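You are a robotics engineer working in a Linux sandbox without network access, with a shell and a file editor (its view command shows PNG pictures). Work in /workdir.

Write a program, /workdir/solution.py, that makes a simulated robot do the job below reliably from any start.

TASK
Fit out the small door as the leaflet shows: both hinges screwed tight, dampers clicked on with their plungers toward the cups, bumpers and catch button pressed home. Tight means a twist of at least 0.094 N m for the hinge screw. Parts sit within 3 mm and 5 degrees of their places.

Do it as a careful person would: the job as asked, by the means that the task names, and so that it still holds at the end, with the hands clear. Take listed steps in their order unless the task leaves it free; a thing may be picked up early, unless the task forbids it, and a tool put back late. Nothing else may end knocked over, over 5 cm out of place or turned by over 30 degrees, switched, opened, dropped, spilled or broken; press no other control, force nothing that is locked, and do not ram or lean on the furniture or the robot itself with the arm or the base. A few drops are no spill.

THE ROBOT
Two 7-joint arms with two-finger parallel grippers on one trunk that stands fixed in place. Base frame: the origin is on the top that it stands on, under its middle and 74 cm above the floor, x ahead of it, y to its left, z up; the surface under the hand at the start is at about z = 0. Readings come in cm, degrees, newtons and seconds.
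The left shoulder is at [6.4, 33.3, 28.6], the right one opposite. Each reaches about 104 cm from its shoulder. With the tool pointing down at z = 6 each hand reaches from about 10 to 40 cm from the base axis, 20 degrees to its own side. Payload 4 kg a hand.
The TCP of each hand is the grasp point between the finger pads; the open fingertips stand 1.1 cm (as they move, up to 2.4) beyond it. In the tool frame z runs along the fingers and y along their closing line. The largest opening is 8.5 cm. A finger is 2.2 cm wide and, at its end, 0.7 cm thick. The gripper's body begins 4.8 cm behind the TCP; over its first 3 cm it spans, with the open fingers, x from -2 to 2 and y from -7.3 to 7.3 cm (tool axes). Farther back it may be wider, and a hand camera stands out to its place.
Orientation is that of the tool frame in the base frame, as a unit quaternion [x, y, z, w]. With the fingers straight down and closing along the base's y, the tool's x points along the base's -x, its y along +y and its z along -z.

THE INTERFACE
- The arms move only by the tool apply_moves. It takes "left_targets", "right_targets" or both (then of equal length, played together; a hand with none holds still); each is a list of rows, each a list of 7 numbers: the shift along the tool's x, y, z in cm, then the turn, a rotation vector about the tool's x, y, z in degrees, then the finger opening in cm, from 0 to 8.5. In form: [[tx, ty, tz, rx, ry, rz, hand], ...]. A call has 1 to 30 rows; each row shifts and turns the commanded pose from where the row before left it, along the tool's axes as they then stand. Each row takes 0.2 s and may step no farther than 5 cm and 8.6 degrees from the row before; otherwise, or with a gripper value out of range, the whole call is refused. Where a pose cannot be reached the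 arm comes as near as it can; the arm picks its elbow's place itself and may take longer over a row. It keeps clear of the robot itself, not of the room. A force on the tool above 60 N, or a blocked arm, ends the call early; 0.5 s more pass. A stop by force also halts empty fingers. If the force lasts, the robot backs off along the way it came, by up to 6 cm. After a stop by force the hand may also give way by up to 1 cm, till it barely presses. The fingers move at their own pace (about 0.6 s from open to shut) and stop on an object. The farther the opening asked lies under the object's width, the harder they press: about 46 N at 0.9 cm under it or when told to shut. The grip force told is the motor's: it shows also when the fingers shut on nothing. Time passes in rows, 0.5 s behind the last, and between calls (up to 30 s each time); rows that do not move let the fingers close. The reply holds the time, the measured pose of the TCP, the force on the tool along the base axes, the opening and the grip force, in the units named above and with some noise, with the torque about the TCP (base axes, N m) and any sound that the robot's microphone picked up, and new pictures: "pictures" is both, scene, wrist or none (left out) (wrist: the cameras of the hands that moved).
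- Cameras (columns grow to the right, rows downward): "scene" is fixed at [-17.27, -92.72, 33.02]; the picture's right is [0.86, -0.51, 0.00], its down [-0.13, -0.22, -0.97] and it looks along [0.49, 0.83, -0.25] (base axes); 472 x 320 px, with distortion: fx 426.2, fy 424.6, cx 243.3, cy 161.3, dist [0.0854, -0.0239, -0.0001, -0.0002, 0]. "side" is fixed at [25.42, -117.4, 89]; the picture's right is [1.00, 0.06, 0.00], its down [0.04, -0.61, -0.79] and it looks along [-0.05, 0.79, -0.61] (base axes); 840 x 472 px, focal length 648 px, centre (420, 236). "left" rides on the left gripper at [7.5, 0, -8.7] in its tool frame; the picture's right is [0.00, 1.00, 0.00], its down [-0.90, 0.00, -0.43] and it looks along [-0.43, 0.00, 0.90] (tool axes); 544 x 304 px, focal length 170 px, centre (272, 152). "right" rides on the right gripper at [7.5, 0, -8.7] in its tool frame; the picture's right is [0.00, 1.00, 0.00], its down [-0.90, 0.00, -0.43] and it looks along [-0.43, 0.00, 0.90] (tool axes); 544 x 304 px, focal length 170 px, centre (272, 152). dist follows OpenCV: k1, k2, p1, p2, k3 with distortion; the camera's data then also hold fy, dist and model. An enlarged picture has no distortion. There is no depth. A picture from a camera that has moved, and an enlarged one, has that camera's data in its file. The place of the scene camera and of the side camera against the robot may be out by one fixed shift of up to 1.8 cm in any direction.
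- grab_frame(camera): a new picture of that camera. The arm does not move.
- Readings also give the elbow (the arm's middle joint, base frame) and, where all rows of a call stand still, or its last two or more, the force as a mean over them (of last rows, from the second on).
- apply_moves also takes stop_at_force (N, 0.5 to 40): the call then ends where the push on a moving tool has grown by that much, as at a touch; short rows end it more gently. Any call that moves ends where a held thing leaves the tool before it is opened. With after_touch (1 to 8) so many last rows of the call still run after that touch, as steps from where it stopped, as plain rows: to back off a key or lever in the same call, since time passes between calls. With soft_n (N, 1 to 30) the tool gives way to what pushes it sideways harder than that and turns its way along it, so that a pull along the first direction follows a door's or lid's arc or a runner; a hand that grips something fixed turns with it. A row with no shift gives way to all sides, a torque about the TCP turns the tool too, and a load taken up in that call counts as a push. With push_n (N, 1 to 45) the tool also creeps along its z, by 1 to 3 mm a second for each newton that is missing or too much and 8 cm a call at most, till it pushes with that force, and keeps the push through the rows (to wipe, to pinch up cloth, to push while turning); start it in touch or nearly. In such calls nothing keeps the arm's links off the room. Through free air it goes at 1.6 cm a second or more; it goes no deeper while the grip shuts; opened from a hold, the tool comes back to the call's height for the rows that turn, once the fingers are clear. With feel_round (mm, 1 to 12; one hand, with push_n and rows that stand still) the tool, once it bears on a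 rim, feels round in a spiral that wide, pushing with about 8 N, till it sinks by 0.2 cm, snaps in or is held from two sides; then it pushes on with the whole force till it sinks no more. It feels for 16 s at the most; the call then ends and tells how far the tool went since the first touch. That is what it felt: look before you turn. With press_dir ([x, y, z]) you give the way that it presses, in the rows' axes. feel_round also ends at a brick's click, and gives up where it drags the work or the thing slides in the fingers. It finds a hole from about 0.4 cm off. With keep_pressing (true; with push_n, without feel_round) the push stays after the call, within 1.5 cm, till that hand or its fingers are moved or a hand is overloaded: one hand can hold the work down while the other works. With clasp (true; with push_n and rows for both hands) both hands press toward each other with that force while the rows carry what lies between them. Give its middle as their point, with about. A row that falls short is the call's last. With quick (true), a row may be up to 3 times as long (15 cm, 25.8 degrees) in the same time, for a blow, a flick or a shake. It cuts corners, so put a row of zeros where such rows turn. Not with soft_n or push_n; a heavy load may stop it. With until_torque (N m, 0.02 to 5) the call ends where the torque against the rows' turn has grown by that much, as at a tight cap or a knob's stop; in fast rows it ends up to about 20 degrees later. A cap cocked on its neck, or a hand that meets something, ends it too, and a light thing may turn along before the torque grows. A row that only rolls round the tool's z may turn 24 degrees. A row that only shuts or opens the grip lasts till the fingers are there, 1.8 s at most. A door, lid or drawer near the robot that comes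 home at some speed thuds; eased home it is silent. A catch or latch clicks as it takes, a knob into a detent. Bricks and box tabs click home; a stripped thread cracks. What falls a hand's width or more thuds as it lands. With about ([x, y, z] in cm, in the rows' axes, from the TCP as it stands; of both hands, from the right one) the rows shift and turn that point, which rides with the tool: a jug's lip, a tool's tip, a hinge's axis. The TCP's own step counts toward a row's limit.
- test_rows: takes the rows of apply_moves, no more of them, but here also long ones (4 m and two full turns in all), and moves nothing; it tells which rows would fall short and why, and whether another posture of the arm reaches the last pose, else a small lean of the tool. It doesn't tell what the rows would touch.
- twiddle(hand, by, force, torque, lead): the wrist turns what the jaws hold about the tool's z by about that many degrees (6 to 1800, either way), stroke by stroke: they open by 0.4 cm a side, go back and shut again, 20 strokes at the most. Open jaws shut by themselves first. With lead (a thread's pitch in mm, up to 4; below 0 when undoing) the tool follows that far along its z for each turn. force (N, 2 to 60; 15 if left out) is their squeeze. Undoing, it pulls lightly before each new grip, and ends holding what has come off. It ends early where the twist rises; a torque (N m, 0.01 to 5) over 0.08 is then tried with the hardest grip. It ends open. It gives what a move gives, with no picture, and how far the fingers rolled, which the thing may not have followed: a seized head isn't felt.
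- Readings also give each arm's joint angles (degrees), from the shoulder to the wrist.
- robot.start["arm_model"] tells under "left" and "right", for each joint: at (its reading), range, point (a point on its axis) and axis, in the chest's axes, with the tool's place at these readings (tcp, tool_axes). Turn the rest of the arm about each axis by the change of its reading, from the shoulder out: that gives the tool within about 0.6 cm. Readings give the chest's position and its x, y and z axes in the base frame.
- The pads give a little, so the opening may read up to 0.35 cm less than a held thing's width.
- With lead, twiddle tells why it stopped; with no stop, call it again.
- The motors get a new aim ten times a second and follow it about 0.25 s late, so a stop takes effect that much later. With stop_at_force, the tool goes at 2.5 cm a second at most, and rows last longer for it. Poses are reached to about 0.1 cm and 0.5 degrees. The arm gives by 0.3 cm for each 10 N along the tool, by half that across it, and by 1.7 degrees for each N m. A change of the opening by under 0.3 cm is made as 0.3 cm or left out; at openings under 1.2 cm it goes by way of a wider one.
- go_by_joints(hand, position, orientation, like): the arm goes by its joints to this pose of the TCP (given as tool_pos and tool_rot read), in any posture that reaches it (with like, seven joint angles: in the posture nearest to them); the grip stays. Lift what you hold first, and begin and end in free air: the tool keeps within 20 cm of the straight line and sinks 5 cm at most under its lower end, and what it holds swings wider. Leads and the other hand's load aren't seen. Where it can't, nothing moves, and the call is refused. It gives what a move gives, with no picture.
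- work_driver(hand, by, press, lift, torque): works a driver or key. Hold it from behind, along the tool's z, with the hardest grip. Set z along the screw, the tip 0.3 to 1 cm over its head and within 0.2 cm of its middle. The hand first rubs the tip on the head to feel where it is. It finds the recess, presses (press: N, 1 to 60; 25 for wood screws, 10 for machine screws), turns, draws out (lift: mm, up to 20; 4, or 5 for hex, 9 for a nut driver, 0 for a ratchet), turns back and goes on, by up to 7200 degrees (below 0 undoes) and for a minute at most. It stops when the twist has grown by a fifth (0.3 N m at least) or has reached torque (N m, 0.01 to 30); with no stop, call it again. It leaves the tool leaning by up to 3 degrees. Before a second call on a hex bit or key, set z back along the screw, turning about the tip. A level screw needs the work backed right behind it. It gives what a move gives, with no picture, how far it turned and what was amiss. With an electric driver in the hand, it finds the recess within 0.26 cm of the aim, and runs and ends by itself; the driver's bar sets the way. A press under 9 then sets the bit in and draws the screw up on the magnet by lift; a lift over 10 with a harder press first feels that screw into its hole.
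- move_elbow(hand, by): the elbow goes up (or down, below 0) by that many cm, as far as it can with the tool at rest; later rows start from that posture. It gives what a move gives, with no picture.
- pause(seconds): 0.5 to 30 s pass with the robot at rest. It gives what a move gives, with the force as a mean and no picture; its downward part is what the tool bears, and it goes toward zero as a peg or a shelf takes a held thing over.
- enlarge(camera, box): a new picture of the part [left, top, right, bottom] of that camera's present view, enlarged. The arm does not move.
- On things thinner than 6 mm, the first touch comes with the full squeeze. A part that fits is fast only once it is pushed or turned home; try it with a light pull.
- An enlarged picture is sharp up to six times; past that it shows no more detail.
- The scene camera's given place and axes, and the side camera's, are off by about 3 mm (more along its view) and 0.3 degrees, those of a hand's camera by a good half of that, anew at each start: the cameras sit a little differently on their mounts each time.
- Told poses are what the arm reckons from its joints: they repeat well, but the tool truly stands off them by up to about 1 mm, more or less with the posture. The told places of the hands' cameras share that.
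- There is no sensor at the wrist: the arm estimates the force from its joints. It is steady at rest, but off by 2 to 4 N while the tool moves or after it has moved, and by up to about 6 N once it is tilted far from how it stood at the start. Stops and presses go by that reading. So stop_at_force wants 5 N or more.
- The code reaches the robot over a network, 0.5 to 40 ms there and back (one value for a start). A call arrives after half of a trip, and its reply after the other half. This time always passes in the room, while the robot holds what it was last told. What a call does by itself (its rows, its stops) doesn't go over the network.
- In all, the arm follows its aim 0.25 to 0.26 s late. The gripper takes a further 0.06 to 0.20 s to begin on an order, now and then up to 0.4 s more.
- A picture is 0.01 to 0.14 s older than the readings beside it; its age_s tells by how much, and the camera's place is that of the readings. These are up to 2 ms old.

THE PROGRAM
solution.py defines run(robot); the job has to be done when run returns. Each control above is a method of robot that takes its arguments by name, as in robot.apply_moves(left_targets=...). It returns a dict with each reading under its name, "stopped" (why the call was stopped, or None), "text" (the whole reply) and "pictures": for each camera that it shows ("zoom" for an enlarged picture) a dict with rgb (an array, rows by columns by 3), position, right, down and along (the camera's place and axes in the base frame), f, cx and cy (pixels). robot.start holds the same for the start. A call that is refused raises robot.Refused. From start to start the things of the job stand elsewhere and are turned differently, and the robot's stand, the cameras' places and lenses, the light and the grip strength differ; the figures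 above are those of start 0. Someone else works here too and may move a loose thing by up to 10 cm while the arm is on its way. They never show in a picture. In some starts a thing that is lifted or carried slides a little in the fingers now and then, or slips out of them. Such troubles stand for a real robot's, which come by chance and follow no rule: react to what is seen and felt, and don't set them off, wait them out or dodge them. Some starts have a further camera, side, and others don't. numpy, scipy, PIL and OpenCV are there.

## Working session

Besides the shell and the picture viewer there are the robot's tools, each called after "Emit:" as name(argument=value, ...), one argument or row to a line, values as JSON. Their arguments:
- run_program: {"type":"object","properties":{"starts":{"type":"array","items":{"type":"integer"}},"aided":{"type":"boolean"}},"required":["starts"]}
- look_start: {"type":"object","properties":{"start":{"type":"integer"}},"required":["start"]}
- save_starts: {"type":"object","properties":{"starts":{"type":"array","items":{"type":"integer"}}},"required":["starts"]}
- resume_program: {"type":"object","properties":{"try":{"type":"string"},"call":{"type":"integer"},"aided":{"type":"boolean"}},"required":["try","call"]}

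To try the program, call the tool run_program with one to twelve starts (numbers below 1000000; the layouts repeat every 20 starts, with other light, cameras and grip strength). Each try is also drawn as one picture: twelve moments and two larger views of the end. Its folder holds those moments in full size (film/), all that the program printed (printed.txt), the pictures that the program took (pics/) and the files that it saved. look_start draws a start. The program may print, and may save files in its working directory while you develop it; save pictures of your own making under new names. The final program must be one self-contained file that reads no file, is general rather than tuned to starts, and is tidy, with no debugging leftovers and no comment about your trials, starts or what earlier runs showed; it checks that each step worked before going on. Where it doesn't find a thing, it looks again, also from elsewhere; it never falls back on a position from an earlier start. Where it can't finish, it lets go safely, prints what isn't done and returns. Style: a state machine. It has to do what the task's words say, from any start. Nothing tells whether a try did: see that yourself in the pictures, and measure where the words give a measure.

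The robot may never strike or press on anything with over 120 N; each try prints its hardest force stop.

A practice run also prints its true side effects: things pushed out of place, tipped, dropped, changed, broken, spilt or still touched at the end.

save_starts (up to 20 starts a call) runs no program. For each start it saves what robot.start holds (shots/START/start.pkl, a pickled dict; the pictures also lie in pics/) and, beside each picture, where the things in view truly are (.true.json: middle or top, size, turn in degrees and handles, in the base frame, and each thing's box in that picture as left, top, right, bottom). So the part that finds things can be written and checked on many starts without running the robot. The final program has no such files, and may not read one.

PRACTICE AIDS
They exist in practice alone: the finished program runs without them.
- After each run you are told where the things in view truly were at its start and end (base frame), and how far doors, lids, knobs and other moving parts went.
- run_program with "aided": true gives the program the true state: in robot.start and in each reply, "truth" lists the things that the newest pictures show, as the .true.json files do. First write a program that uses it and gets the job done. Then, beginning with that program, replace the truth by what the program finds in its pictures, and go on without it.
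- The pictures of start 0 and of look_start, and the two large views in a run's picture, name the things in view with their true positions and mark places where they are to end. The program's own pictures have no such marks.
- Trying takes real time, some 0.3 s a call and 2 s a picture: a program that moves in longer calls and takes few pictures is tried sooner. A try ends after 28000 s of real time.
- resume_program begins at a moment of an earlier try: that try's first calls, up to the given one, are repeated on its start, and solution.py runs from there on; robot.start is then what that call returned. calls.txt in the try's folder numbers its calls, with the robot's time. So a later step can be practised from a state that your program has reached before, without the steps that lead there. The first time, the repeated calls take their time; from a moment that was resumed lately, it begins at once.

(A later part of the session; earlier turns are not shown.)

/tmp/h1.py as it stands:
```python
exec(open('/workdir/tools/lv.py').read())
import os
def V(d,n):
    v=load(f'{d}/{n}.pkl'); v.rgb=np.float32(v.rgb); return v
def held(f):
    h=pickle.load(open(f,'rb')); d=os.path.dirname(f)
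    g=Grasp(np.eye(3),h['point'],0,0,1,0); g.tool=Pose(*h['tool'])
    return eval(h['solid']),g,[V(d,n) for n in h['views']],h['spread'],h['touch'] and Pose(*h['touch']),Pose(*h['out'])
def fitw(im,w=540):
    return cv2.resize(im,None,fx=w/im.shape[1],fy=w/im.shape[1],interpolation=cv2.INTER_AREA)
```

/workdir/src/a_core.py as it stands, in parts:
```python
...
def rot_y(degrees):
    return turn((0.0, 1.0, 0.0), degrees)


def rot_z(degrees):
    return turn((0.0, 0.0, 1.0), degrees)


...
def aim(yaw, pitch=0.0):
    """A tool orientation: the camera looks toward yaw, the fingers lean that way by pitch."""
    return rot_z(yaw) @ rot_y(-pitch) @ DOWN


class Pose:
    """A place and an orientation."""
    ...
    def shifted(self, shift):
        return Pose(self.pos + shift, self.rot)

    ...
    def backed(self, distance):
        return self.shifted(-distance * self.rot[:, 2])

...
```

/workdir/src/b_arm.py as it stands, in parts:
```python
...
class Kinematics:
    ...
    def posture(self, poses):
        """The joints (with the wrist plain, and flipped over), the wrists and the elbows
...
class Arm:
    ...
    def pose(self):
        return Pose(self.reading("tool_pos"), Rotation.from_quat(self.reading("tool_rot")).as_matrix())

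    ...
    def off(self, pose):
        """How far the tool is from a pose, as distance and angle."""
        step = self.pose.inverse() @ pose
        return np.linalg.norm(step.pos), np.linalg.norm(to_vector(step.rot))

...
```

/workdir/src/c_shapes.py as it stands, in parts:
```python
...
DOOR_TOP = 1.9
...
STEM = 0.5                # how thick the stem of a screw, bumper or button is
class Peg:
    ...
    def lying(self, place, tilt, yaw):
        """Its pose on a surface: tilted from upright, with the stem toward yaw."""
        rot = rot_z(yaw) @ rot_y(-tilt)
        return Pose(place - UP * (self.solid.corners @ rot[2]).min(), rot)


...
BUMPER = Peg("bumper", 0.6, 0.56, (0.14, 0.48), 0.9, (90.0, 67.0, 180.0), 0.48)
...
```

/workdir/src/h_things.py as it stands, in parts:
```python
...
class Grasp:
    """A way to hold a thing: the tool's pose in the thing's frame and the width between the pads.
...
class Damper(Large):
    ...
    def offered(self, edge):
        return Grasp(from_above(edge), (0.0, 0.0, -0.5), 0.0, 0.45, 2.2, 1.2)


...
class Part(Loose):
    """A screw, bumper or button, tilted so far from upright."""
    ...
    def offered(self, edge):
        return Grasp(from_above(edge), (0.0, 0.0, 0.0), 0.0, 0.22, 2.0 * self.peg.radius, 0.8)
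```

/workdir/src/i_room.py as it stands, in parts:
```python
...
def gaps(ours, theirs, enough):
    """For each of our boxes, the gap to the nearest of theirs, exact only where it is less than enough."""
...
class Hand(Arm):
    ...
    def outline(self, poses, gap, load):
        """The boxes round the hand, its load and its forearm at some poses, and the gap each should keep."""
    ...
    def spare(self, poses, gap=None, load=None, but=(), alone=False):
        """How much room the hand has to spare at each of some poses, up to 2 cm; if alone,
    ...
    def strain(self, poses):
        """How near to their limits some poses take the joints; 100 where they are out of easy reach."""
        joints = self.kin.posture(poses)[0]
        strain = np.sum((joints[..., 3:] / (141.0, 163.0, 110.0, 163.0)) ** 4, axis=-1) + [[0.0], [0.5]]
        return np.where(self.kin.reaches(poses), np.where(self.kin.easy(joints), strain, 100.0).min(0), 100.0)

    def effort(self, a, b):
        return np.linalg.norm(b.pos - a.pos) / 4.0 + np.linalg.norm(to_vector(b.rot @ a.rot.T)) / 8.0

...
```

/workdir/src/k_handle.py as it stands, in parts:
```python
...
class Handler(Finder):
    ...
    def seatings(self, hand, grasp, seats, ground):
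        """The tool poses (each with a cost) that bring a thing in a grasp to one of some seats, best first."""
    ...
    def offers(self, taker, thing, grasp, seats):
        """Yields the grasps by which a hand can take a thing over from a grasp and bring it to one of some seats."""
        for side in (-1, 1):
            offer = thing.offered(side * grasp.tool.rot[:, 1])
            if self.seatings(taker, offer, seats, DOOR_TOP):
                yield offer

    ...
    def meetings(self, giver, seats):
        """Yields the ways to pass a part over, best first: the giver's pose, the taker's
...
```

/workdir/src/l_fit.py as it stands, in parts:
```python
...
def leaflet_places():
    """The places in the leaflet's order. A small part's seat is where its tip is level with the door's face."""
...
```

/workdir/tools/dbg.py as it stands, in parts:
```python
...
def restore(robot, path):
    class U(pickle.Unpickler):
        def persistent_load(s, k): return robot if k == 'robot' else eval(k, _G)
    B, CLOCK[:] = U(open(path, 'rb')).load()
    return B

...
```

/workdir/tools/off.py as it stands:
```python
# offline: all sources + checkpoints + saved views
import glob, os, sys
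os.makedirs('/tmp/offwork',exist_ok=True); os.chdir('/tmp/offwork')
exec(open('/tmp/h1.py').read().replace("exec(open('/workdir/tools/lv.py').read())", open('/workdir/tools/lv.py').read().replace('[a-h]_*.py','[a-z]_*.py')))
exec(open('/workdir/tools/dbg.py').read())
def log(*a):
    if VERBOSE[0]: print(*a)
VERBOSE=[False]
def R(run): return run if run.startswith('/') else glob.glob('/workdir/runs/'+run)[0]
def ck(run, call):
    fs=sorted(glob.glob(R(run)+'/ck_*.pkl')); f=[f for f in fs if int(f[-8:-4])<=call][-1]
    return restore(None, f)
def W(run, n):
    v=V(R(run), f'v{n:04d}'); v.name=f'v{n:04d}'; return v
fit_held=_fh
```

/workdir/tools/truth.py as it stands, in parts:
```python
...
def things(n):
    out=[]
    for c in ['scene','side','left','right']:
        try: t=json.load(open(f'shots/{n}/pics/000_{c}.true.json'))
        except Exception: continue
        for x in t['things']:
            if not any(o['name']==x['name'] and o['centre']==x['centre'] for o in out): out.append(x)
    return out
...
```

```bash
cd /workdir; sed -n 186,222p runs/034_start66/log.txt | cut -c1-200; cat > /tmp/m1.py <<'E'
exec(open('/workdir/tools/off.py').read())
import time
job=ck('034_start66',832)
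g=job.holder; print(g.name,g.held.name,g.grasp.use,g.grasp.tool.pos,g.grasp.tool.rot,g.gap)
seats=job.seats(job.place)
offs=list(job.offers(g.other,g.held,g.grasp,seats)); print(len(offs))
for o in offs: print(o.tool.rot)
print(len(list(job.meetings(g,seats))))
for side in (-1,1):
    offer=g.held.offered(side*g.grasp.tool.rot[:,1]); print(len(job.seatings(g.other,offer,seats,DOOR_TOP)),len(job.seatings(g,offer,seats,DOOR_TOP)))
print(job.things['door'].pose.pos, job.things['door'].pose.yaw, seats[0].pos)
E
python3 /tmp/m1.py
```

```text
[804 955s] STATE FIT screw 4 cpu 101
[806 956s]    stopped apply_moves stopped in row 6 (left hand): the held thing left the tool; the commanded pose is now the measured one
[806 956s]   HELD left [33.87 -6.24 11.95] -> [ 34.7  -11.33   7.53] at [34.4  -8.56 10.  ] [ 3.73 33.9 ] stopped in row 6 (left hand): the held thing left the tool; the commanded pose is now the meas
[806 956s] TROUBLE the screw slipped out of the fingers
[806 956s] STATE SEEK screw 4 cpu 101
[817 972s]  = identify_small ((v0813 v0817) [34.4  -8.56  1.9 ] .) -> screw180@[34.65 -8.59  2.17]y179.9t0.0
[817 972s] STATE FIND screw 4 cpu 102
[817 972s] STATE PICK screw 4 cpu 102
[817 972s]  > pick (right screw180@[34.65 -8.59  2.17]y179.9t0.0 Pw0.5c0.0) lean [ 0. -0.  0.] yaw -100 spare [0.83]
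[823 986s]  = refit (screw180@[34.65 -8.59  2.17]y179.9t0.0 v0823 .) -> 0.88
[829 991s]    feel right [34.62 -8.54  5.45] -> None | (-12,7,19;-1) (-16,11,20;0) (-11,9,18;1) (-10,10,18;-0)
[831 992s]    grip right 0.39 [-1.9  1.3 -0.2]
[832 994s]    lifted gap 0.39
[832 994s] STATE PASS_OVER screw 4 cpu 104
[832 994s] TROUBLE the hands find no place to meet
[832 994s] STATE RETREAT screw 4 cpu 105
[835 1000s] STATE PASS_OVER screw 4 cpu 105
[835 1000s] TROUBLE the hands find no place to meet
[835 1000s] STATE RETREAT screw 4 cpu 105
[835 1000s] STATE SET_DOWN screw 4 cpu 105
[845 1014s]    feel right [33.54  1.21  5.63] -> 0.00 | (4,4,-5;-0) (-6,1,0;-0) (-5,3,10;2) (-4,3,24;4) (-4,4,-2;-0)
[847 1016s] STATE SEEK screw 4 cpu 107
[857 1029s]  = identify_small ((v0853 v0857) [33.49  1.26  1.9 ] .) -> screw180@[33.37  1.26  2.17]y-180.0t0.0
[857 1029s] STATE FIND screw 4 cpu 108
[857 1029s] STATE PICK screw 4 cpu 108
[857 1029s]  > pick (left screw180@[33.37  1.26  2.17]y-180.0t0.0 Pw0.5c0.0) lean [ 0. -0.  0.] yaw -180 spare [2.]
[863 1036s]  = refit (screw180@[33.37  1.26  2.17]y-180.0t0.0 v0863 .) -> 0.94
[869 1042s]    feel left [33.38  1.26  5.45] -> None | (3,1,-1;-1) (3,2,3;-1) (-7,2,1;-1) (-10,1,5;-1)
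[871 1043s]    grip left 0.39 [ 0.2  0.3 -1. ]
[872 1044s]    lifted gap 0.39
[872 1044s] STATE PASS_OVER screw 4 cpu 109
[872 1044s] TROUBLE the hands find no place to meet
[872 1044s] STATE RETREAT screw 4 cpu 110
right screw 1 [-0.01  0.08 -3.46] [[-0.17 -0.99 -0.  ]
 [ 0.99 -0.17  0.  ]
 [-0.    0.    1.  ]] 0.39
2
[[ 0.99  0.17 -0.  ]
 [ 0.17 -0.99 -0.  ]
 [ 0.    0.   -1.  ]]
[[-0.99 -0.17 -0.  ]
 [-0.17  0.99 -0.  ]
 [ 0.    0.   -1.  ]]
0
12 10
12 10
[25.81 -1.19  1.9 ] -12.066406779744385 [ 34.7  -11.33   3.35]
```

```bash
cd /workdir; cat > /tmp/m1.py <<'E'
exec(open('/workdir/tools/off.py').read())
import time
job=ck('034_start66',832)
giver=job.holder; seats=job.seats(job.place); self=job
taker, offers = giver.other, list(self.offers(giver.other, giver.held, giver.grasp, seats))
rots = [rot_z(yaw) @ rot_y(tilt) @ rot_z(roll) for yaw in range(0, 360, 30) for tilt in (35.0, 50.0, 65.0, 90.0) for roll in range(0, 360, 30)]
rots = [rot for rot in rots if (rot @ giver.grasp.tool.rot)[2, 2] < 0.1 and rot[1, 2] * taker.side > -0.1]
print(len(rots))
options=[]
for x, y, z in product((26.0, 33.0), (-8.0, 4.0), (11.0, 20.0)):
    parts = [Pose((x, y, z), rot) for rot in rots]
    gives = [part @ giver.grasp.tool for part in parts]
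    for offer in offers:
        takes = [part @ offer.tool for part in parts]
        a,b,c=giver.strain(gives), taker.strain(takes) , taker.strain([take.backed(4.0) for take in takes])
        costs=a+b+c
        print(x,y,z,(a<50).sum(),(b<50).sum(),(c<50).sum(),(costs<50).sum())
        options += [(cost + 0.1 * z + 0.03 * giver.effort(giver.goal, give), give, take, offer) for cost, give, take in zip(costs, gives, takes) if cost < 50.0]
for _, give, take, offer in sorted(options, key=lambda option: option[0])[:10]:
    boxes = giver.outline([give], giver.gap, giver.load)[0]
    aside = take.backed(3.0).shifted(4.5 * take.rot[:, 1] * np.sign(take.rot[:, 1] @ give.rot[:, 2] + 1e-6))
    print(give.pos, give.rot[:,2], giver.spare([give, give.backed(4.0)], alone=True), taker.spare([take, take.backed(4.0), aside], offer.opening, alone=True), gaps(taker.outline([take.backed(3.0)], offer.opening, None)[0], boxes, 3.0).min())
E
python3 /tmp/m1.py; grep -n "> pick.*P w\|> pick.*Pw" runs/034_start6*/log.txt runs/034_start74/log.txt| cut -c1-170
```

```text
84
26.0 -8.0 11.0 48 60 60 24
26.0 -8.0 11.0 48 60 60 24
26.0 -8.0 20.0 36 48 36 12
26.0 -8.0 20.0 36 48 36 12
26.0 4.0 11.0 60 48 48 24
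26.0 4.0 11.0 60 48 48 24
26.0 4.0 20.0 36 36 24 0
26.0 4.0 20.0 36 36 24 0
33.0 -8.0 11.0 36 48 48 12
33.0 -8.0 11.0 36 48 48 12
33.0 -8.0 20.0 36 36 36 12
33.0 -8.0 20.0 36 36 36 12
33.0 4.0 11.0 48 36 36 12
33.0 4.0 11.0 48 36 36 12
33.0 4.0 20.0 36 36 36 12
33.0 4.0 20.0 36 36 36 12
[22.97  2.34 11.01] [0.86 0.5  0.  ] [-4.52 -5.53] [-6.22 -8.63 -5.3 ] 2.5170501543292993
[22.97  2.32 11.05] [0.86 0.5  0.  ] [-4.78 -6.03] [-6.22 -8.63 -4.54] 2.5170501525229536
[32.97  0.54 11.07] [-0.  1.  0.] [-4.7  -4.43] [-1.08 -0.65  2.  ] 2.517037923128777
[22.97  2.33 10.97] [ 0.86  0.5  -0.  ] [-4.74 -5.97] [-6.22 -8.63 -6.65] 2.517050156796185
[33.07  0.54 11.03] [0. 1. 0.] [-4.7  -4.41] [-0.54 -2.19 -0.64] 2.517037920794072
[23.01  2.26 11.08] [0.87 0.5  0.  ] [-2.94 -2.36] [-6.22 -8.63 -5.81] 2.517050152520603
[33.01  0.54 11.08] [0. 1. 0.] [-4.7  -4.43] [1.18 1.25 2.  ] 2.5170379212230514
[33.05  0.54 11.06] [0. 1. 0.] [-4.7  -4.42] [-0.25 -0.25  2.  ] 2.5170379203685487
[32.94  0.54 11.05] [-0.  1.  0.] [-4.7  -4.43] [-0.62 -1.62 -0.53] 2.517037925575338
[22.99  2.29 11.07] [0.87 0.5  0.  ] [-3.87 -4.23] [-6.22 -8.63 -4.75] 2.51705015186096
runs/034_start60/log.txt:73:[463 534s]  > pick (right screw80@[31.78 -0.12  2.4 ]y-122.9t80.0 Pw0.5c-0.1) lean [-0. -0.  0.] yaw -123 spare [2.]
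runs/034_start61/log.txt:52:[325 458s]  > pick (right screw80@[35.07 -2.56  2.4 ]y85.9t80.0 Pw0.5c-0.1) lean [ 0.  0. -0.] yaw 86 spare [2.]
runs/034_start61/log.txt:79:[445 605s]  > pick (right screw80@[35.09 -2.6   2.4 ]y171.9t80.0 Pw0.5c-0.1) lean [-0.  0.  0.] yaw 172 spare [2.]
runs/034_start61/log.txt:106:[554 723s]  > pick (left screw80@[35.05 -2.64  2.4 ]y56.8t80.0 Pw0.5c-0.1) lean [-0.  0.  0.] yaw 57 spare [2.]
runs/034_start61/log.txt:133:[664 837s]  > pick (right screw80@[34.78 -2.54  2.4 ]y-70.6t80.0 Pw0.5c-0.1) lean [ 0.  0. -0.] yaw -71 spare [2.]
runs/034_start61/log.txt:229:[985 1252s]  > pick (right bumper90@[ 39.86 -22.84   0.6 ]y130.4t90.0 Pw0.5c1.0) lean [ 0. -0.  0.] yaw -50 spare [1.29]
runs/034_start61/log.txt:263:[1115 1396s]  > pick (right bumper90@[35.04 -2.29  2.5 ]y165.0t90.0 Pw0.5c-0.0) lean [ 0. -0.  0.] yaw 165 spare [2.]
runs/034_start66/log.txt:77:[359 465s]  > pick (right screw80@[32.23 -3.37  2.4 ]y91.5t80.0 Pw0.5c-0.1) lean [ 0. -0.  0.] yaw 91 spare [2.]
runs/034_start66/log.txt:86:[389 505s]  > pick (right screw80@[31.24 -4.16  2.4 ]y123.7t80.0 Pw0.5c-0.1) lean [ 0. -0.  0.] yaw 124 spare [2.]
runs/034_start66/log.txt:101:[439 568s]  > pick (right screw80@[23.83 -6.64  2.4 ]y-145.1t80.0 Pw0.5c-0.1) lean [ 0.  0. -0.] yaw -145 spare [1.66]
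runs/034_start66/log.txt:128:[548 680s]  > pick (left screw80@[33.29  1.32  2.4 ]y27.0t80.0 Pw0.5c-0.1) lean [ 0. -0.  0.] yaw 27 spare [2.]
runs/034_start66/log.txt:147:[647 775s]  > pick (left screw80@[ 19.   -22.12   0.5 ]y-151.6t80.0 Pw0.5c-0.1) lean [ 0. -0.  0.] yaw -152 spare [0.37]
runs/034_start66/log.txt:177:[765 908s]  > pick (right screw80@[ 30.64 -37.35   0.5 ]y-50.0t80.0 Pw0.5c-0.1) lean [-0.  0.  0.] yaw -50 spare [-0.04]
runs/034_start66/log.txt:194:[817 972s]  > pick (right screw180@[34.65 -8.59  2.17]y179.9t0.0 Pw0.5c0.0) lean [ 0. -0.  0.] yaw -100 spare [0.83]
runs/034_start66/log.txt:211:[857 1029s]  > pick (left screw180@[33.37  1.26  2.17]y-180.0t0.0 Pw0.5c0.0) lean [ 0. -0.  0.] yaw -180 spare [2.]
runs/034_start74/log.txt:51:[313 403s]  > pick (right screw80@[31.17  1.58  2.4 ]y-57.4t80.0 Pw0.5c-0.1) lean [-0. -0.  0.] yaw -57 spare [2.]
runs/034_start74/log.txt:60:[343 444s]  > pick (left screw80@[29.9  1.1  2.4]y-28.8t80.0 Pw0.5c-0.1) lean [ 0. -0.  0.] yaw -29 spare [2.]
runs/034_start74/log.txt:87:[460 585s]  > pick (left screw80@[31.08  1.42  2.4 ]y-1.2t80.0 Pw0.5c-0.1) lean [ 0.  0. -0.] yaw -1 spare [2.]
runs/034_start74/log.txt:114:[574 714s]  > pick (left screw80@[30.9   1.66  2.4 ]y-144.8t80.0 Pw0.5c-0.1) lean [ 0.  0. -0.] yaw -145 spare [2.]
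runs/034_start74/log.txt:141:[688 832s]  > pick (left screw80@[30.95  1.65  2.4 ]y-8.8t80.0 Pw0.5c-0.1) lean [-0. -0.  0.] yaw -9 spare [2.]
runs/034_start74/log.txt:248:[1038 1293s]  > pick (right bumper90@[31.08 -3.42  2.5 ]y-158.6t90.0 Pw0.5c-0.0) lean [ 0. -0.  0.] yaw -159 spare [2.]
runs/034_start74/log.txt:278:[1191 1435s]  > pick (left bumper180@[ 32.   -28.49   0.42]y180.0t0.0 Pw0.5c0.5) lean [ -0. -10.   0.] yaw 0 spare [0.]
runs/034_start74/log.txt:285:[1207 1462s]  > pick (left bumper180@[ 31.98 -28.48   0.42]y-180.0t0.0 Pw0.5c0.5) lean [  0. -10.   0.] yaw 0 spare [-0.01]
runs/034_start74/log.txt:293:[1228 1508s]  > pick (left bumper180@[ 31.99 -28.46   0.42]y180.0t0.0 Pw0.5c0.5) lean [ -0. -10.   0.] yaw 0 spare [-0.]
runs/034_start74/log.txt:301:[1249 1554s]  > pick (left bumper180@[ 31.98 -28.47   0.42]y-180.0t0.0 Pw0.5c0.5) lean [  0. -10.   0.] yaw 0 spare [-0.02]
runs/034_start74/log.txt:309:[1270 1600s]  > pick (left bumper180@[ 31.99 -28.48   0.42]y-180.0t0.0 Pw0.5c0.5) lean [  0. -10.   0.] yaw 0 spare [-0.01]
runs/034_start74/log.txt:317:[1291 1646s]  > pick (left bumper180@[ 32.   -28.47   0.42]y-180.0t0.0 Pw0.5c0.5) lean [  0. -10.   0.] yaw 0 spare [0.]
```

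```bash
cd /workdir; cat /tmp/b8.py; ls runs | tail -50 | tr '\n' ' '; cat src/j_survey.py
```

```text
exec(open('/workdir/tools/off.py').read())
import time
rng=np.random.default_rng(int(sys.argv[1])); bad=0; n=0; ng=0; T=0
def put(h,pose,joints):
    h.goal=pose; h.reply=dict(h.reply); h.reply[f'{h.name}_tool_pos']=pose.pos; h.reply[f'{h.name}_tool_rot']=Rotation.from_matrix(pose.rot).as_quat(); h.reply[f'{h.name}_joint angles']=joints
    h.reply[f'{h.name}_elbow']=h.kin.posture([pose])[2][0]
def raised(h,pose,joints):
    P=h.kin.posture([pose])[0][:,0]; k=int(P[0,5]*joints[5]<0); q=P[k].copy()
    return q if np.all(abs(q)<h.kin.high) and np.abs(q-joints).max()<90 and abs(joints[2])>25 else joints
for run in ('031_start8','031_start13','031_start17','031_start2'):
    j=restore(None,sorted(glob.glob(R(run)+"/ck_*.pkl"))[0]); j.things['driver']=Driver(j.things['driver'].pose)
    for h in j.hands: put(h,h.home,h.kin.posture([h.home])[0][0,0]); h.opening=2.0; h.trail=[]; h.reply[f'{h.name}_finger_gap']=2.0
    for k in range(22):
        h=j.hands[k%2]
        while True:
            p=Pose([rng.uniform(10,46),-h.side*rng.uniform(-50,30),rng.uniform(4,12)],aim(rng.uniform(0,360),rng.choice([0,0,20,-20,40,-40,50,-50])))
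            if h.kin.reaches([p])[0] and h.spare([p])[0]>0.5: break
        t=time.process_time(); legs=h.way_to(p,False); n+=1
        if legs is None: ng+=1; print('no way to',h.name,p.pos,lean_and_yaw(p.rot)[0].round(),round(lean_and_yaw(p.rot)[1]),h.kin.posture([p])[0][:,0].round().tolist(), h.strain([p]).round(1)); continue
        put(h,p,raised(h,p,legs[-1][1]))
        if h.way_to(h.home,False) is None and h.way_to(h.home,True) is None: bad+=1; print('STUCK',h.name,p.pos,lean_and_yaw(p.rot)[0].round(),round(lean_and_yaw(p.rot)[1]),h.joints.round())
        T+=time.process_time()-t
        put(h,h.home,h.kin.posture([h.home])[0][0,0])
print(n,'no way',ng,'stuck',bad,'time',T/n)
020_start11 021_start11 022_start40 022_start41 022_start44 022_start49 022_start52 022_start53 022_start54 022_start55 022_start57 022_start59 023_start44 024_start40 024_start54 024_start55 025_start0 025_start1 025_start17 026_start13 026_start17 026_start3 027_start13 027_start17 027_start3 028_start17 028_start3 029_start17 030_start13 030_start17 031_start13 031_start17 031_start2 031_start8 032_start16 032_start4 032_start7 032_start9 033_start10 033_start14 033_start18 033_start19 033_start3 033_start6 034_start60 034_start61 034_start66 034_start74 035_start60 036_start60 

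# ----------------------------------------------------------------------------- surveying the table

class Bench:
    """The two hands and the room, and the ways of finding things in it."""

    def __init__(self, robot):
        self.robot = robot
        self.left, self.right = self.hands = Hand(robot, "left"), Hand(robot, "right")
        self.left.other, self.right.other = self.right, self.left
        self.room = self.left.room = self.right.room = Room([hand.kin.shoulder for hand in self.hands])
        self.things = self.room.things

    def use(self, hand):
        """Gets the other hand out of this one's way."""
        hand.other.park()
        return hand

    def nearest_hand(self, point):
        return self.left if point[1] > -5.0 else self.right

    def overviews(self, near, density, hand=None):
        """Yields wide views from above, those nearest to a place first, each with its middle."""
        places = [np.array([x, y, 0.0]) for x in (26.0, 35.0) for y in (-48.0, -28.0, -8.0, 8.0, 28.0, 48.0)]
        for place in sorted(places, key=lambda place: np.linalg.norm(place[:2] - near[:2])):
            viewer = self.use(hand or self.nearest_hand(place))
            if viewer.travel(Pose(place + (1.0, 0.0, 32.0), aim(180.0))):
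                yield viewer.look(place + corners(span(20.0), span(22.0), (0.0,)), 0.0, density), place

    def scan(self, what, near, density, finder):
        """Looks from one place after another until the finder finds something."""
        for view, place in self.overviews(np.array(near), density):
            found = finder(view, place)
            if found is not None:
                return found
        raise Failed(f"{what} not found")

    def place_door(self, door):
        """Takes note of where the door is, and of what is fitted to it."""
        if "door" in self.things:
            change = door @ self.things["door"].pose.inverse()
            for body in self.room.named("door", "fitted"):
                body.pose = change @ body.pose
        else:
            self.things["door"] = Body(DOOR, door)

    def find_door(self):
        def finder(view, place):
            door = match_door(find_holes(view, DOOR_TOP, place, 32.0))
            return door and (door, view)

        middle, found = np.array([34.0, -2.0, 0.0]), None
        if self.use(self.left).travel(Pose(middle + (-2.0, 0.0, 36.0), aim(-90.0, -8.0))):
            found = finder(self.left.look(middle + corners(span(29.0), span(26.0), (0.0,)), 0.0, 10.0), middle)
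        door, view = found or self.scan("the door", middle, 13.0, finder)
        self.place_door(door)
        return view

    def calibrate(self, hand):
        """Finds the mount and the colour cast of a hand's camera from the door."""
        door, views = self.things["door"].pose, []
        outward = heading(door.pos - self.use(hand).kin.shoulder)
        for yaw, pitch in ((60.0, 0.0), (140.0, -25.0), (220.0, 20.0), (300.0, -10.0)):
            stations = [Eye.station(door.pos, distance, aim(outward + yaw, share * pitch), 16.0)
                        for share, distance in ((1.0, 38.0), (0.6, 38.0), (1.0, 42.0), (0.3, 42.0), (0.0, 44.0))]
            if any(hand.kin.reaches([s])[0] and hand.spare([s])[0] > 1.0 and hand.travel(s) for s in stations):
                views.append(hand.look(door.at(DOOR_HOLES), 1.0, 13.0))
        hand.eye.mount, door, miss = calibrate(views, door)
        if miss > 0.06:
            raise Failed(f"the {hand.name} camera's views of the door disagree")
        hand.eye.white = views[0].white + whiteness(views[0], door)
        self.place_door(Pose(np.r_[door.pos[:2], DOOR_TOP], door.rot))

    def find_drivers(self):
        def finder(view, place):
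            driver = find_driver(view, DRIVER, DRIVER_TOP, green, place, 28.0)
            other = find_driver(view, HAND_DRIVER, HAND_DRIVER_TOP, orange, place, 28.0)
            return driver and other and (driver, other, view)

        driver, other, view = self.scan("the screwdrivers", (35.0, -28.0), 8.0, finder)
        block = find_block([view], driver, other)
        self.things["driver"] = Driver(Pose(driver.pos, block.rot))
        self.things["hand driver"] = Body(HAND_DRIVER_ZONE, Pose(other.pos, block.rot))
        self.things["block"] = Body(BLOCK, block)

    def find_board(self, name, solid, near):
        self.things.pop(name, None)
        known = list(self.things.values())
        pose = self.scan(f"the {name}", near, 15.0, lambda view, place: find_board(view, solid, place, 28.0, known))
        self.things[name] = Body(solid, pose)

    def survey(self):
        """Finds the things that stand on the table, and calibrates both cameras."""
        for hand in self.hands:
            hand.line(Pose(np.r_[hand.goal.pos[:2], max(31.0, hand.goal.pos[2])], hand.goal.rot))
        self.things["unknown"] = Body(UNKNOWN, Pose(np.zeros(3)))
        view = self.find_door()
        self.left.eye.white = view.white + whiteness(view, self.things["door"].pose)
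        door = [self.things["door"]]
        leaflet = find_leaflet(view.balanced(self.left.eye.white), (50.0, 0.0), 40.0, door)
        leaflet = leaflet or self.scan("the leaflet", (35.0, 0.0), 8.0, lambda v, place: find_leaflet(v, place, 45.0, door))
        self.things["leaflet"] = Body(LEAFLET_ZONE, leaflet)
        self.find_drivers()
        del self.things["unknown"]
        self.calibrate(self.right)
        self.calibrate(self.left)
        self.find_board("hinge board", HINGE_BOARD, (35.0, 28.0))
        self.find_drivers()
        self.find_board("screw board", SCREW_BOARD, (26.0, -28.0))
```

```bash
cd /workdir; cat > /tmp/m2.py <<'E'
exec(open('/workdir/tools/off.py').read())
import time
runs=['031_start8','031_start13','031_start17','031_start2','032_start16','032_start4','032_start7','032_start9','033_start10','033_start14','033_start18','033_start19','033_start3','033_start6','034_start60','034_start61']
def put(h,pose,joints):
    h.goal=pose; h.reply=dict(h.reply); h.reply[f'{h.name}_tool_pos']=pose.pos; h.reply[f'{h.name}_tool_rot']=Rotation.from_matrix(pose.rot).as_quat(); h.reply[f'{h.name}_joint angles']=joints
    h.reply[f'{h.name}_elbow']=h.kin.posture([pose])[2][0]
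for run in runs[int(sys.argv[1])::2]:
    j=restore(None,sorted(glob.glob(R(run)+"/ck_*.pkl"))[0]); 
    for h in j.hands: put(h,h.home,h.kin.posture([h.home])[0][0,0]); h.opening=2.0; h.trail=[]; h.reply[f'{h.name}_finger_gap']=2.0
    place=leaflet_places()[8]; seats=j.seats(place); out=[]
    t=time.process_time()
    for h in j.hands:
        for pitch in (0,20,-20,30,-30,40,-40,50,-50):
            part=Part(BUMPER,BUMPER.lying(np.array([30,0,1.9]),180.0,0.0),180.0,1.9)
            g=Grasp(part.pose.rot.T@aim(0,pitch),(0,0,0.28-BUMPER.tip),0.0,0.28,STEM,1.0)
            h.held,h.grasp=part,g
            out.append(len(list(islice(j.meetings(h,seats),9))))
            h.held=h.grasp=None
    print(run,out,round(time.process_time()-t))
E
(python3 /tmp/m2.py 0 > /tmp/o0 &  python3 /tmp/m2.py 1 > /tmp/o1; wait); cat /tmp/o0 /tmp/o1
```

```text
031_start8 [0, 0, 0, 1, 1, 2, 2, 3, 4, 0, 2, 0, 2, 0, 3, 5, 6, 2] 13
031_start17 [0, 3, 3, 7, 7, 9, 9, 9, 9, 0, 4, 2, 9, 8, 9, 9, 9, 6] 12
032_start16 [4, 5, 5, 8, 8, 7, 8, 8, 8, 6, 6, 6, 8, 8, 9, 9, 9, 9] 13
032_start7 [0, 1, 1, 4, 4, 6, 7, 5, 7, 0, 2, 0, 4, 2, 7, 7, 9, 4] 14
033_start10 [0, 0, 0, 0, 0, 1, 1, 1, 4, 0, 0, 0, 4, 0, 5, 2, 4, 0] 14
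033_start18 [0, 2, 2, 5, 5, 9, 9, 9, 9, 0, 2, 2, 9, 9, 9, 9, 9, 6] 14
033_start3 [0, 1, 1, 4, 4, 6, 7, 8, 8, 0, 2, 2, 6, 6, 9, 8, 9, 6] 13
034_start60 [0, 0, 0, 0, 0, 0, 0, 0, 0, 0, 6, 6, 9, 8, 9, 9, 9, 8] 6
031_start13 [0, 0, 0, 0, 0, 1, 1, 1, 4, 0, 0, 0, 4, 0, 5, 5, 5, 0] 13
031_start2 [0, 1, 1, 4, 4, 5, 7, 8, 8, 0, 2, 0, 6, 4, 9, 9, 9, 5] 13
032_start4 [0, 0, 0, 0, 0, 1, 1, 1, 2, 0, 0, 0, 4, 0, 5, 0, 3, 0] 13
032_start9 [0, 0, 0, 1, 1, 4, 5, 5, 6, 0, 2, 0, 4, 2, 7, 7, 9, 3] 14
033_start14 [0, 0, 0, 1, 1, 5, 6, 5, 7, 0, 2, 0, 4, 2, 8, 6, 9, 3] 14
033_start19 [0, 2, 2, 5, 5, 9, 9, 9, 9, 0, 2, 2, 9, 9, 9, 9, 9, 5] 13
033_start6 [0, 1, 1, 4, 4, 8, 8, 9, 8, 0, 0, 0, 0, 0, 0, 0, 0, 0] 7
034_start61 [0, 2, 2, 5, 5, 9, 9, 9, 9, 0, 2, 2, 8, 4, 9, 9, 9, 5] 12
```

```bash
cd /workdir; cat > /tmp/m2.py <<'E'
exec(open('/workdir/tools/off.py').read())
import time
runs=['031_start8','031_start13','031_start17','031_start2','032_start16','032_start4','032_start7','032_start9','033_start10','033_start14','033_start18','033_start19','033_start3','033_start6','034_start60','034_start61']
def put(h,pose,joints):
    h.goal=pose; h.reply=dict(h.reply); h.reply[f'{h.name}_tool_pos']=pose.pos; h.reply[f'{h.name}_tool_rot']=Rotation.from_matrix(pose.rot).as_quat(); h.reply[f'{h.name}_joint angles']=joints
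    h.reply[f'{h.name}_elbow']=h.kin.posture([pose])[2][0]
def meet(self,giver,seats):
        taker, offers = giver.other, list(self.offers(giver.other, giver.held, giver.grasp, seats))
        if not offers: return None
        rots = [rot_z(yaw) @ rot_y(tilt) @ rot_z(roll) for yaw in range(0, 360, 30) for tilt in (35.0, 50.0, 65.0, 78.0, 90.0) for roll in range(0, 360, 30)]
        rots = [rot for rot in rots if (rot @ giver.grasp.tool.rot)[2, 2] < 0.25 and rot[1, 2] * taker.side > -0.1]
        out={}
        for x, y, z in product((26.0, 33.0, 40.0), (-8.0, 4.0), (11.0, 20.0, 28.0, 36.0)):
            parts = [Pose((x, y, z), rot) for rot in rots]
            gives = [part @ giver.grasp.tool for part in parts]; n=0
            for offer in offers:
                takes = [part @ offer.tool for part in parts]
                costs = giver.strain(gives) + taker.strain(takes) + taker.strain([take.backed(4.0) for take in takes])
                ok=np.nonzero(costs<50)[0]
                if len(ok):
                    s=np.minimum(giver.spare([gives[k] for k in ok],alone=True),giver.spare([gives[k].backed(4) for k in ok],alone=True))
                    s=np.minimum(s,np.minimum(taker.spare([takes[k] for k in ok],offer.opening,alone=True),taker.spare([takes[k].backed(4) for k in ok],offer.opening,alone=True)))
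                    n+=(s>1.5).sum()
            out[x,y,z]=n
        return out
tot={}
for run in runs[int(sys.argv[1])::2]:
    j=restore(None,sorted(glob.glob(R(run)+"/ck_*.pkl"))[0]); 
    for h in j.hands: put(h,h.home,h.kin.posture([h.home])[0][0,0]); h.opening=2.0; h.trail=[]; h.reply[f'{h.name}_finger_gap']=2.0
    place=leaflet_places()[8]; seats=j.seats(place); out=[]
    t=time.process_time()
    for h in j.hands:
        for pitch in (0,30):
            part=Part(BUMPER,BUMPER.lying(np.array([30,0,1.9]),180.0,0.0),180.0,1.9)
            g=Grasp(part.pose.rot.T@aim(0,pitch),(0,0,0.28-BUMPER.tip),0.0,0.28,STEM,1.0)
            h.held,h.grasp=part,g
            o=meet(j,h,seats); out.append(o and int(sum(o.values())))
            for k,v in (o or {}).items(): tot[k,pitch]=tot.get((k,pitch),0)+int(v>0)
            h.held=h.grasp=None
    print(run,out,round(time.process_time()-t))
for p in (0,30): print(p,{tuple(map(int,k)):v for (k,q),v in tot.items() if q==p and v})
E
(python3 /tmp/m2.py 0 > /tmp/o0 &  python3 /tmp/m2.py 1 > /tmp/o1; wait); cat /tmp/o0 /tmp/o1
```

```text
031_start8 [270, 314, 168, 246] 4
031_start17 [284, 364, 96, 263] 4
032_start16 [336, 355, 196, 287] 4
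032_start7 [274, 335, 140, 256] 4
033_start10 [252, 286, 128, 256] 6
033_start18 [284, 390, 96, 282] 5
033_start3 [324, 348, 170, 266] 5
034_start60 [None, None, 96, 291] 2
0 {(33, -8, 20): 2, (33, -8, 28): 11, (33, -8, 36): 15, (33, 4, 20): 1, (33, 4, 28): 9, (33, 4, 36): 15, (40, -8, 28): 7, (40, -8, 36): 15, (40, 4, 28): 7, (40, 4, 36): 15}
30 {(26, -8, 20): 5, (26, -8, 28): 9, (26, -8, 36): 15, (26, 4, 20): 5, (26, 4, 28): 7, (26, 4, 36): 15, (33, -8, 11): 2, (33, -8, 20): 11, (33, -8, 28): 15, (33, -8, 36): 15, (33, 4, 11): 1, (33, 4, 20): 15, (33, 4, 28): 15, (33, 4, 36): 15, (40, -8, 11): 2, (40, -8, 20): 6, (40, -8, 28): 15, (40, -8, 36): 15, (40, 4, 11): 3, (40, 4, 20): 15, (40, 4, 28): 15, (40, 4, 36): 15}
031_start13 [252, 296, 128, 259] 4
031_start2 [290, 344, 146, 266] 4
032_start4 [242, 281, 134, 281] 4
032_start9 [260, 324, 132, 262] 4
033_start14 [272, 338, 130, 263] 6
033_start19 [284, 384, 96, 284] 5
033_start6 [292, 340, None, None] 3
034_start61 [294, 371, 108, 262] 4
0 {(33, -8, 28): 10, (33, -8, 36): 15, (33, 4, 28): 8, (33, 4, 36): 15, (40, -8, 28): 8, (40, -8, 36): 15, (40, 4, 28): 8, (40, 4, 36): 15}
30 {(26, -8, 20): 5, (26, -8, 28): 8, (26, -8, 36): 15, (26, 4, 20): 7, (26, 4, 28): 8, (26, 4, 36): 15, (33, -8, 20): 8, (33, -8, 28): 15, (33, -8, 36): 15, (33, 4, 20): 15, (33, 4, 28): 15, (33, 4, 36): 15, (40, -8, 11): 2, (40, -8, 20): 10, (40, -8, 28): 15, (40, -8, 36): 15, (40, 4, 11): 2, (40, 4, 20): 15, (40, 4, 28): 15, (40, 4, 36): 15}
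```

```bash
cd /workdir; cat /tmp/b4.py /tmp/h1.py | head -60; cat tools/e19.py; cat runs/036_start60/log.txt | cut -c1-200 | head -40
```

```text
exec(open('/workdir/tools/off.py').read())
ims=[]
for a in sys.argv[1:]:
    run,ns=a.split(':')
    for n in ns.split(','):
        v=W(run,int(n)); ims.append(cv2.resize(np.clip(v.rgb,0,255).astype(np.uint8),None,fx=380/v.rgb.shape[0],fy=380/v.rgb.shape[0]))
cv2.imwrite('/workdir/view/a.png',np.hstack(ims)[...,::-1])
exec(open('/workdir/tools/lv.py').read())
import os
def V(d,n):
    v=load(f'{d}/{n}.pkl'); v.rgb=np.float32(v.rgb); return v
def held(f):
    h=pickle.load(open(f,'rb')); d=os.path.dirname(f)
    g=Grasp(np.eye(3),h['point'],0,0,1,0); g.tool=Pose(*h['tool'])
    return eval(h['solid']),g,[V(d,n) for n in h['views']],h['spread'],h['touch'] and Pose(*h['touch']),Pose(*h['out'])
def fitw(im,w=540):
    return cv2.resize(im,None,fx=w/im.shape[1],fy=w/im.shape[1],interpolation=cv2.INTER_AREA)
def snap(hand, tag):
    v = hand.look(hand.goal.at((0,0,3.0)), 2.2); log('  snap', tag, v.name, hand.pose.pos, hand.force, hand.gap); return v
def run(robot):
    job = resumed(robot, '/workdir/runs/034_start60/ck_0382.pkl')
    hand = job.right; place = job.place; door = job.things['door'].pose
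    tip = hand.load.pose.at((0,0,-1.0))
    for tag, spot in (('table', np.array([22.0,-24.0,0.0])), ('door', door.pos)):
        for yaw in (180, 120, 240):
            rot = aim(yaw, -20); line = rot @ unit(tip - CAMERA.pos)
            if hand.travel(Pose(spot - 12*line - rot @ tip, rot)): snap(hand, f'{tag} {yaw}')
    seated = job.bring(hand, place, hand.grasp, 2.0)
    job.sight(hand, place, seated, (1.3, 2.2, 3.5))
    tap = seated().shifted(-1.9 * np.array([1.0,0,0]))
    hand.go(tap.raised(1.4)); hand.move(tap.raised(0.7), 0.35); hand.feel(tap, 0.8); touch = hand.touch
    snap(hand, 'tap'); hand.move(hand.goal.raised(0.9))
    pose = seated(); pose = pose.raised(touch.pos[2] - pose.pos[2])
    log('axes', pose.rot[:,0], pose.rot[:,1])
    ey = unit(pose.rot[:,1]*(1,1,0)); ex = np.cross(ey, -UP)
    for a, b in ((0,-0.1),(0,-0.2),(0,-0.3),(0,0),(0,0.1),(0.1,-0.1),(0.2,-0.1),(-0.1,-0.1),(-0.2,-0.1),(0,-0.1)):
        p = pose.shifted(a*ex + b*ey)
        hand.move(p.raised(0.75)); s = hand.feel(p, 0.5); v = snap(hand, f'{a} {b} {s}')
        hand.move(hand.goal.raised(0.8))
[382 451s]   way right [ 23.83 -30.72   6.82] -> [ 23.07 -24.    14.48] [ -0. -20.   0.] 180 None 1.2s
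[386 459s]   snap table 120 v0386 [ 22.52 -24.87  14.39] [ 0.1 -1.8 -0.3] 0.92
[386 459s]   way right [ 22.53 -24.91  14.47] -> [ 22.53 -23.08  14.48] [ 17.32 -10.     0.  ] -120 None 1.2s
[390 464s]   snap door 180 v0390 [31.7  -7.1  16.24] [-0.1  0.5 -0.8] 0.92
[394 467s]   snap door 120 v0394 [31.1  -8.07 16.29] [ 0.1 -0.2  0.9] 0.92
[398 474s]   snap door 240 v0398 [31.16 -6.2  16.26] [-0.2 -0.4  1.1] 0.92
[403 478s]  = fit_seated_hinge (v0403 [ 38.8  -15.44   2.15]y-0.6t0.0 ) -> ([ 39.02 -15.3    2.15]y-0.6t0.0 0.47)
[413 485s]    feel right [ 37.47 -17.06   5.29] -> -0.01 | (2,1,-2;1) (3,1,-10;0) (4,2,4;3) (4,1,19;6) (4,1,-2;4)
[415 486s]   snap tap v0415 [ 37.51 -17.04   5.28] [ 0.6 -0.7  3.7] 0.92
[416 487s] axes [ 0.48  0.81 -0.34] [ 0.86 -0.51 -0.  ]
[424 494s]    feel right [ 39.29 -17.01   5.28] -> 0.20 | (-2,-1,-4;2) (-1,1,2;4) (0,2,14;6) (0,2,28;9) (0,2,-1;4)
[426 495s]   snap 0 -0.1 0.20000000000000018 v0426 [ 39.29 -16.99   5.49] [0.3 0.  4.4] 0.92
[434 500s]    feel right [ 39.2  -16.96   5.28] -> 0.22 | (2,-4,-6;1) (-0,-2,-2;1) (4,-1,3;5) (4,-1,16;7) (1,1,-2;4)
[436 501s]   snap 0 -0.2 0.21999999999999975 v0436 [ 39.2  -16.94   5.52] [0.4 0.4 2.3] 0.92
[445 508s]    feel right [ 39.12 -16.91   5.28] -> 0.19 | (-1,1,-3;1) (-5,-3,1;3) (-4,-3,14;5) (-4,-2,27;11) (-4,-2,-1;3)
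[447 509s]   snap 0 -0.3 0.1899999999999995 v0447 [ 39.08 -16.93   5.48] [-0.7  0.   3.4] 0.92
[456 516s]    feel right [ 39.37 -17.06   5.28] -> 0.20 | (2,4,-2;1) (2,1,2;2) (2,-1,14;6) (2,-1,28;8) (2,-1,-2;4)
[458 516s]   snap 0 0 0.20000000000000018 v0458 [ 39.39 -17.07   5.48] [-0.3  1.3  3.9] 0.92
[466 522s]    feel right [ 39.46 -17.11   5.28] -> 0.24 | (-3,2,-2;1) (2,1,-3;1) (4,3,8;3) (3,3,18;6) (-3,-2,-4;3)
[468 523s]   snap 0 0.1 0.23999999999999932 v0468 [ 39.44 -17.14   5.51] [-0.7  2.   2.8] 0.92
[476 529s]    feel right [ 39.34 -16.92   5.28] -> 0.21 | (0,0,-4;2) (2,1,-2;2) (1,5,4;3) (0,4,15;7) (-3,-6,1;3)
[478 530s]   snap 0.1 -0.1 0.20999999999999996 v0478 [ 39.31 -16.98   5.53] [-0.6  0.5  3. ] 0.92
[487 537s]    feel right [ 39.39 -16.84   5.28] -> 0.20 | (-1,1,-5;1) (1,3,3;2) (1,4,14;6) (1,4,28;8) (1,4,-2;4)
[489 538s]   snap 0.2 -0.1 0.20000000000000018 v0489 [ 39.4  -16.8    5.48] [-1.1  1.2  3.5] 0.92
[500 546s]    feel right [ 39.24 -17.1    5.28] -> -0.03 | (1,2,0;-1) (2,2,5;1) (2,2,19;4) (2,3,33;6) (2,2,-2;-1)
[502 547s]   snap -0.1 -0.1 -0.03000000000000025 v0502 [ 39.26 -17.08   5.25] [-1.   0.4 -0.7] 0.92
[512 554s]    feel right [ 39.19 -17.18   5.28] -> -0.05 | (0,-3,-19;-6) (1,-3,-10;-2) (1,-2,4;2) (1,-2,17;5) (1,-2,-2;0)
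[514 555s]   snap -0.2 -0.1 -0.04999999999999982 v0514 [ 39.2  -17.2    5.23] [-0.6 -0.7  0.3] 0.88
[524 562s]    feel right [ 39.29 -17.01   5.28] -> -0.05 | (-1,-3,-20;-6) (-1,-3,-10;-5) (-1,-2,3;2) (0,-2,17;4) (-1,-2,-2;-0)
[526 563s]   snap 0 -0.1 -0.04999999999999982 v0526 [ 39.28 -17.03   5.23] [-1.1  0.2 -0.5] 0.88
```

```bash
cd /workdir; python3 /tmp/b4.py 036_start60:390,398,415
```

```text
(no output)
```

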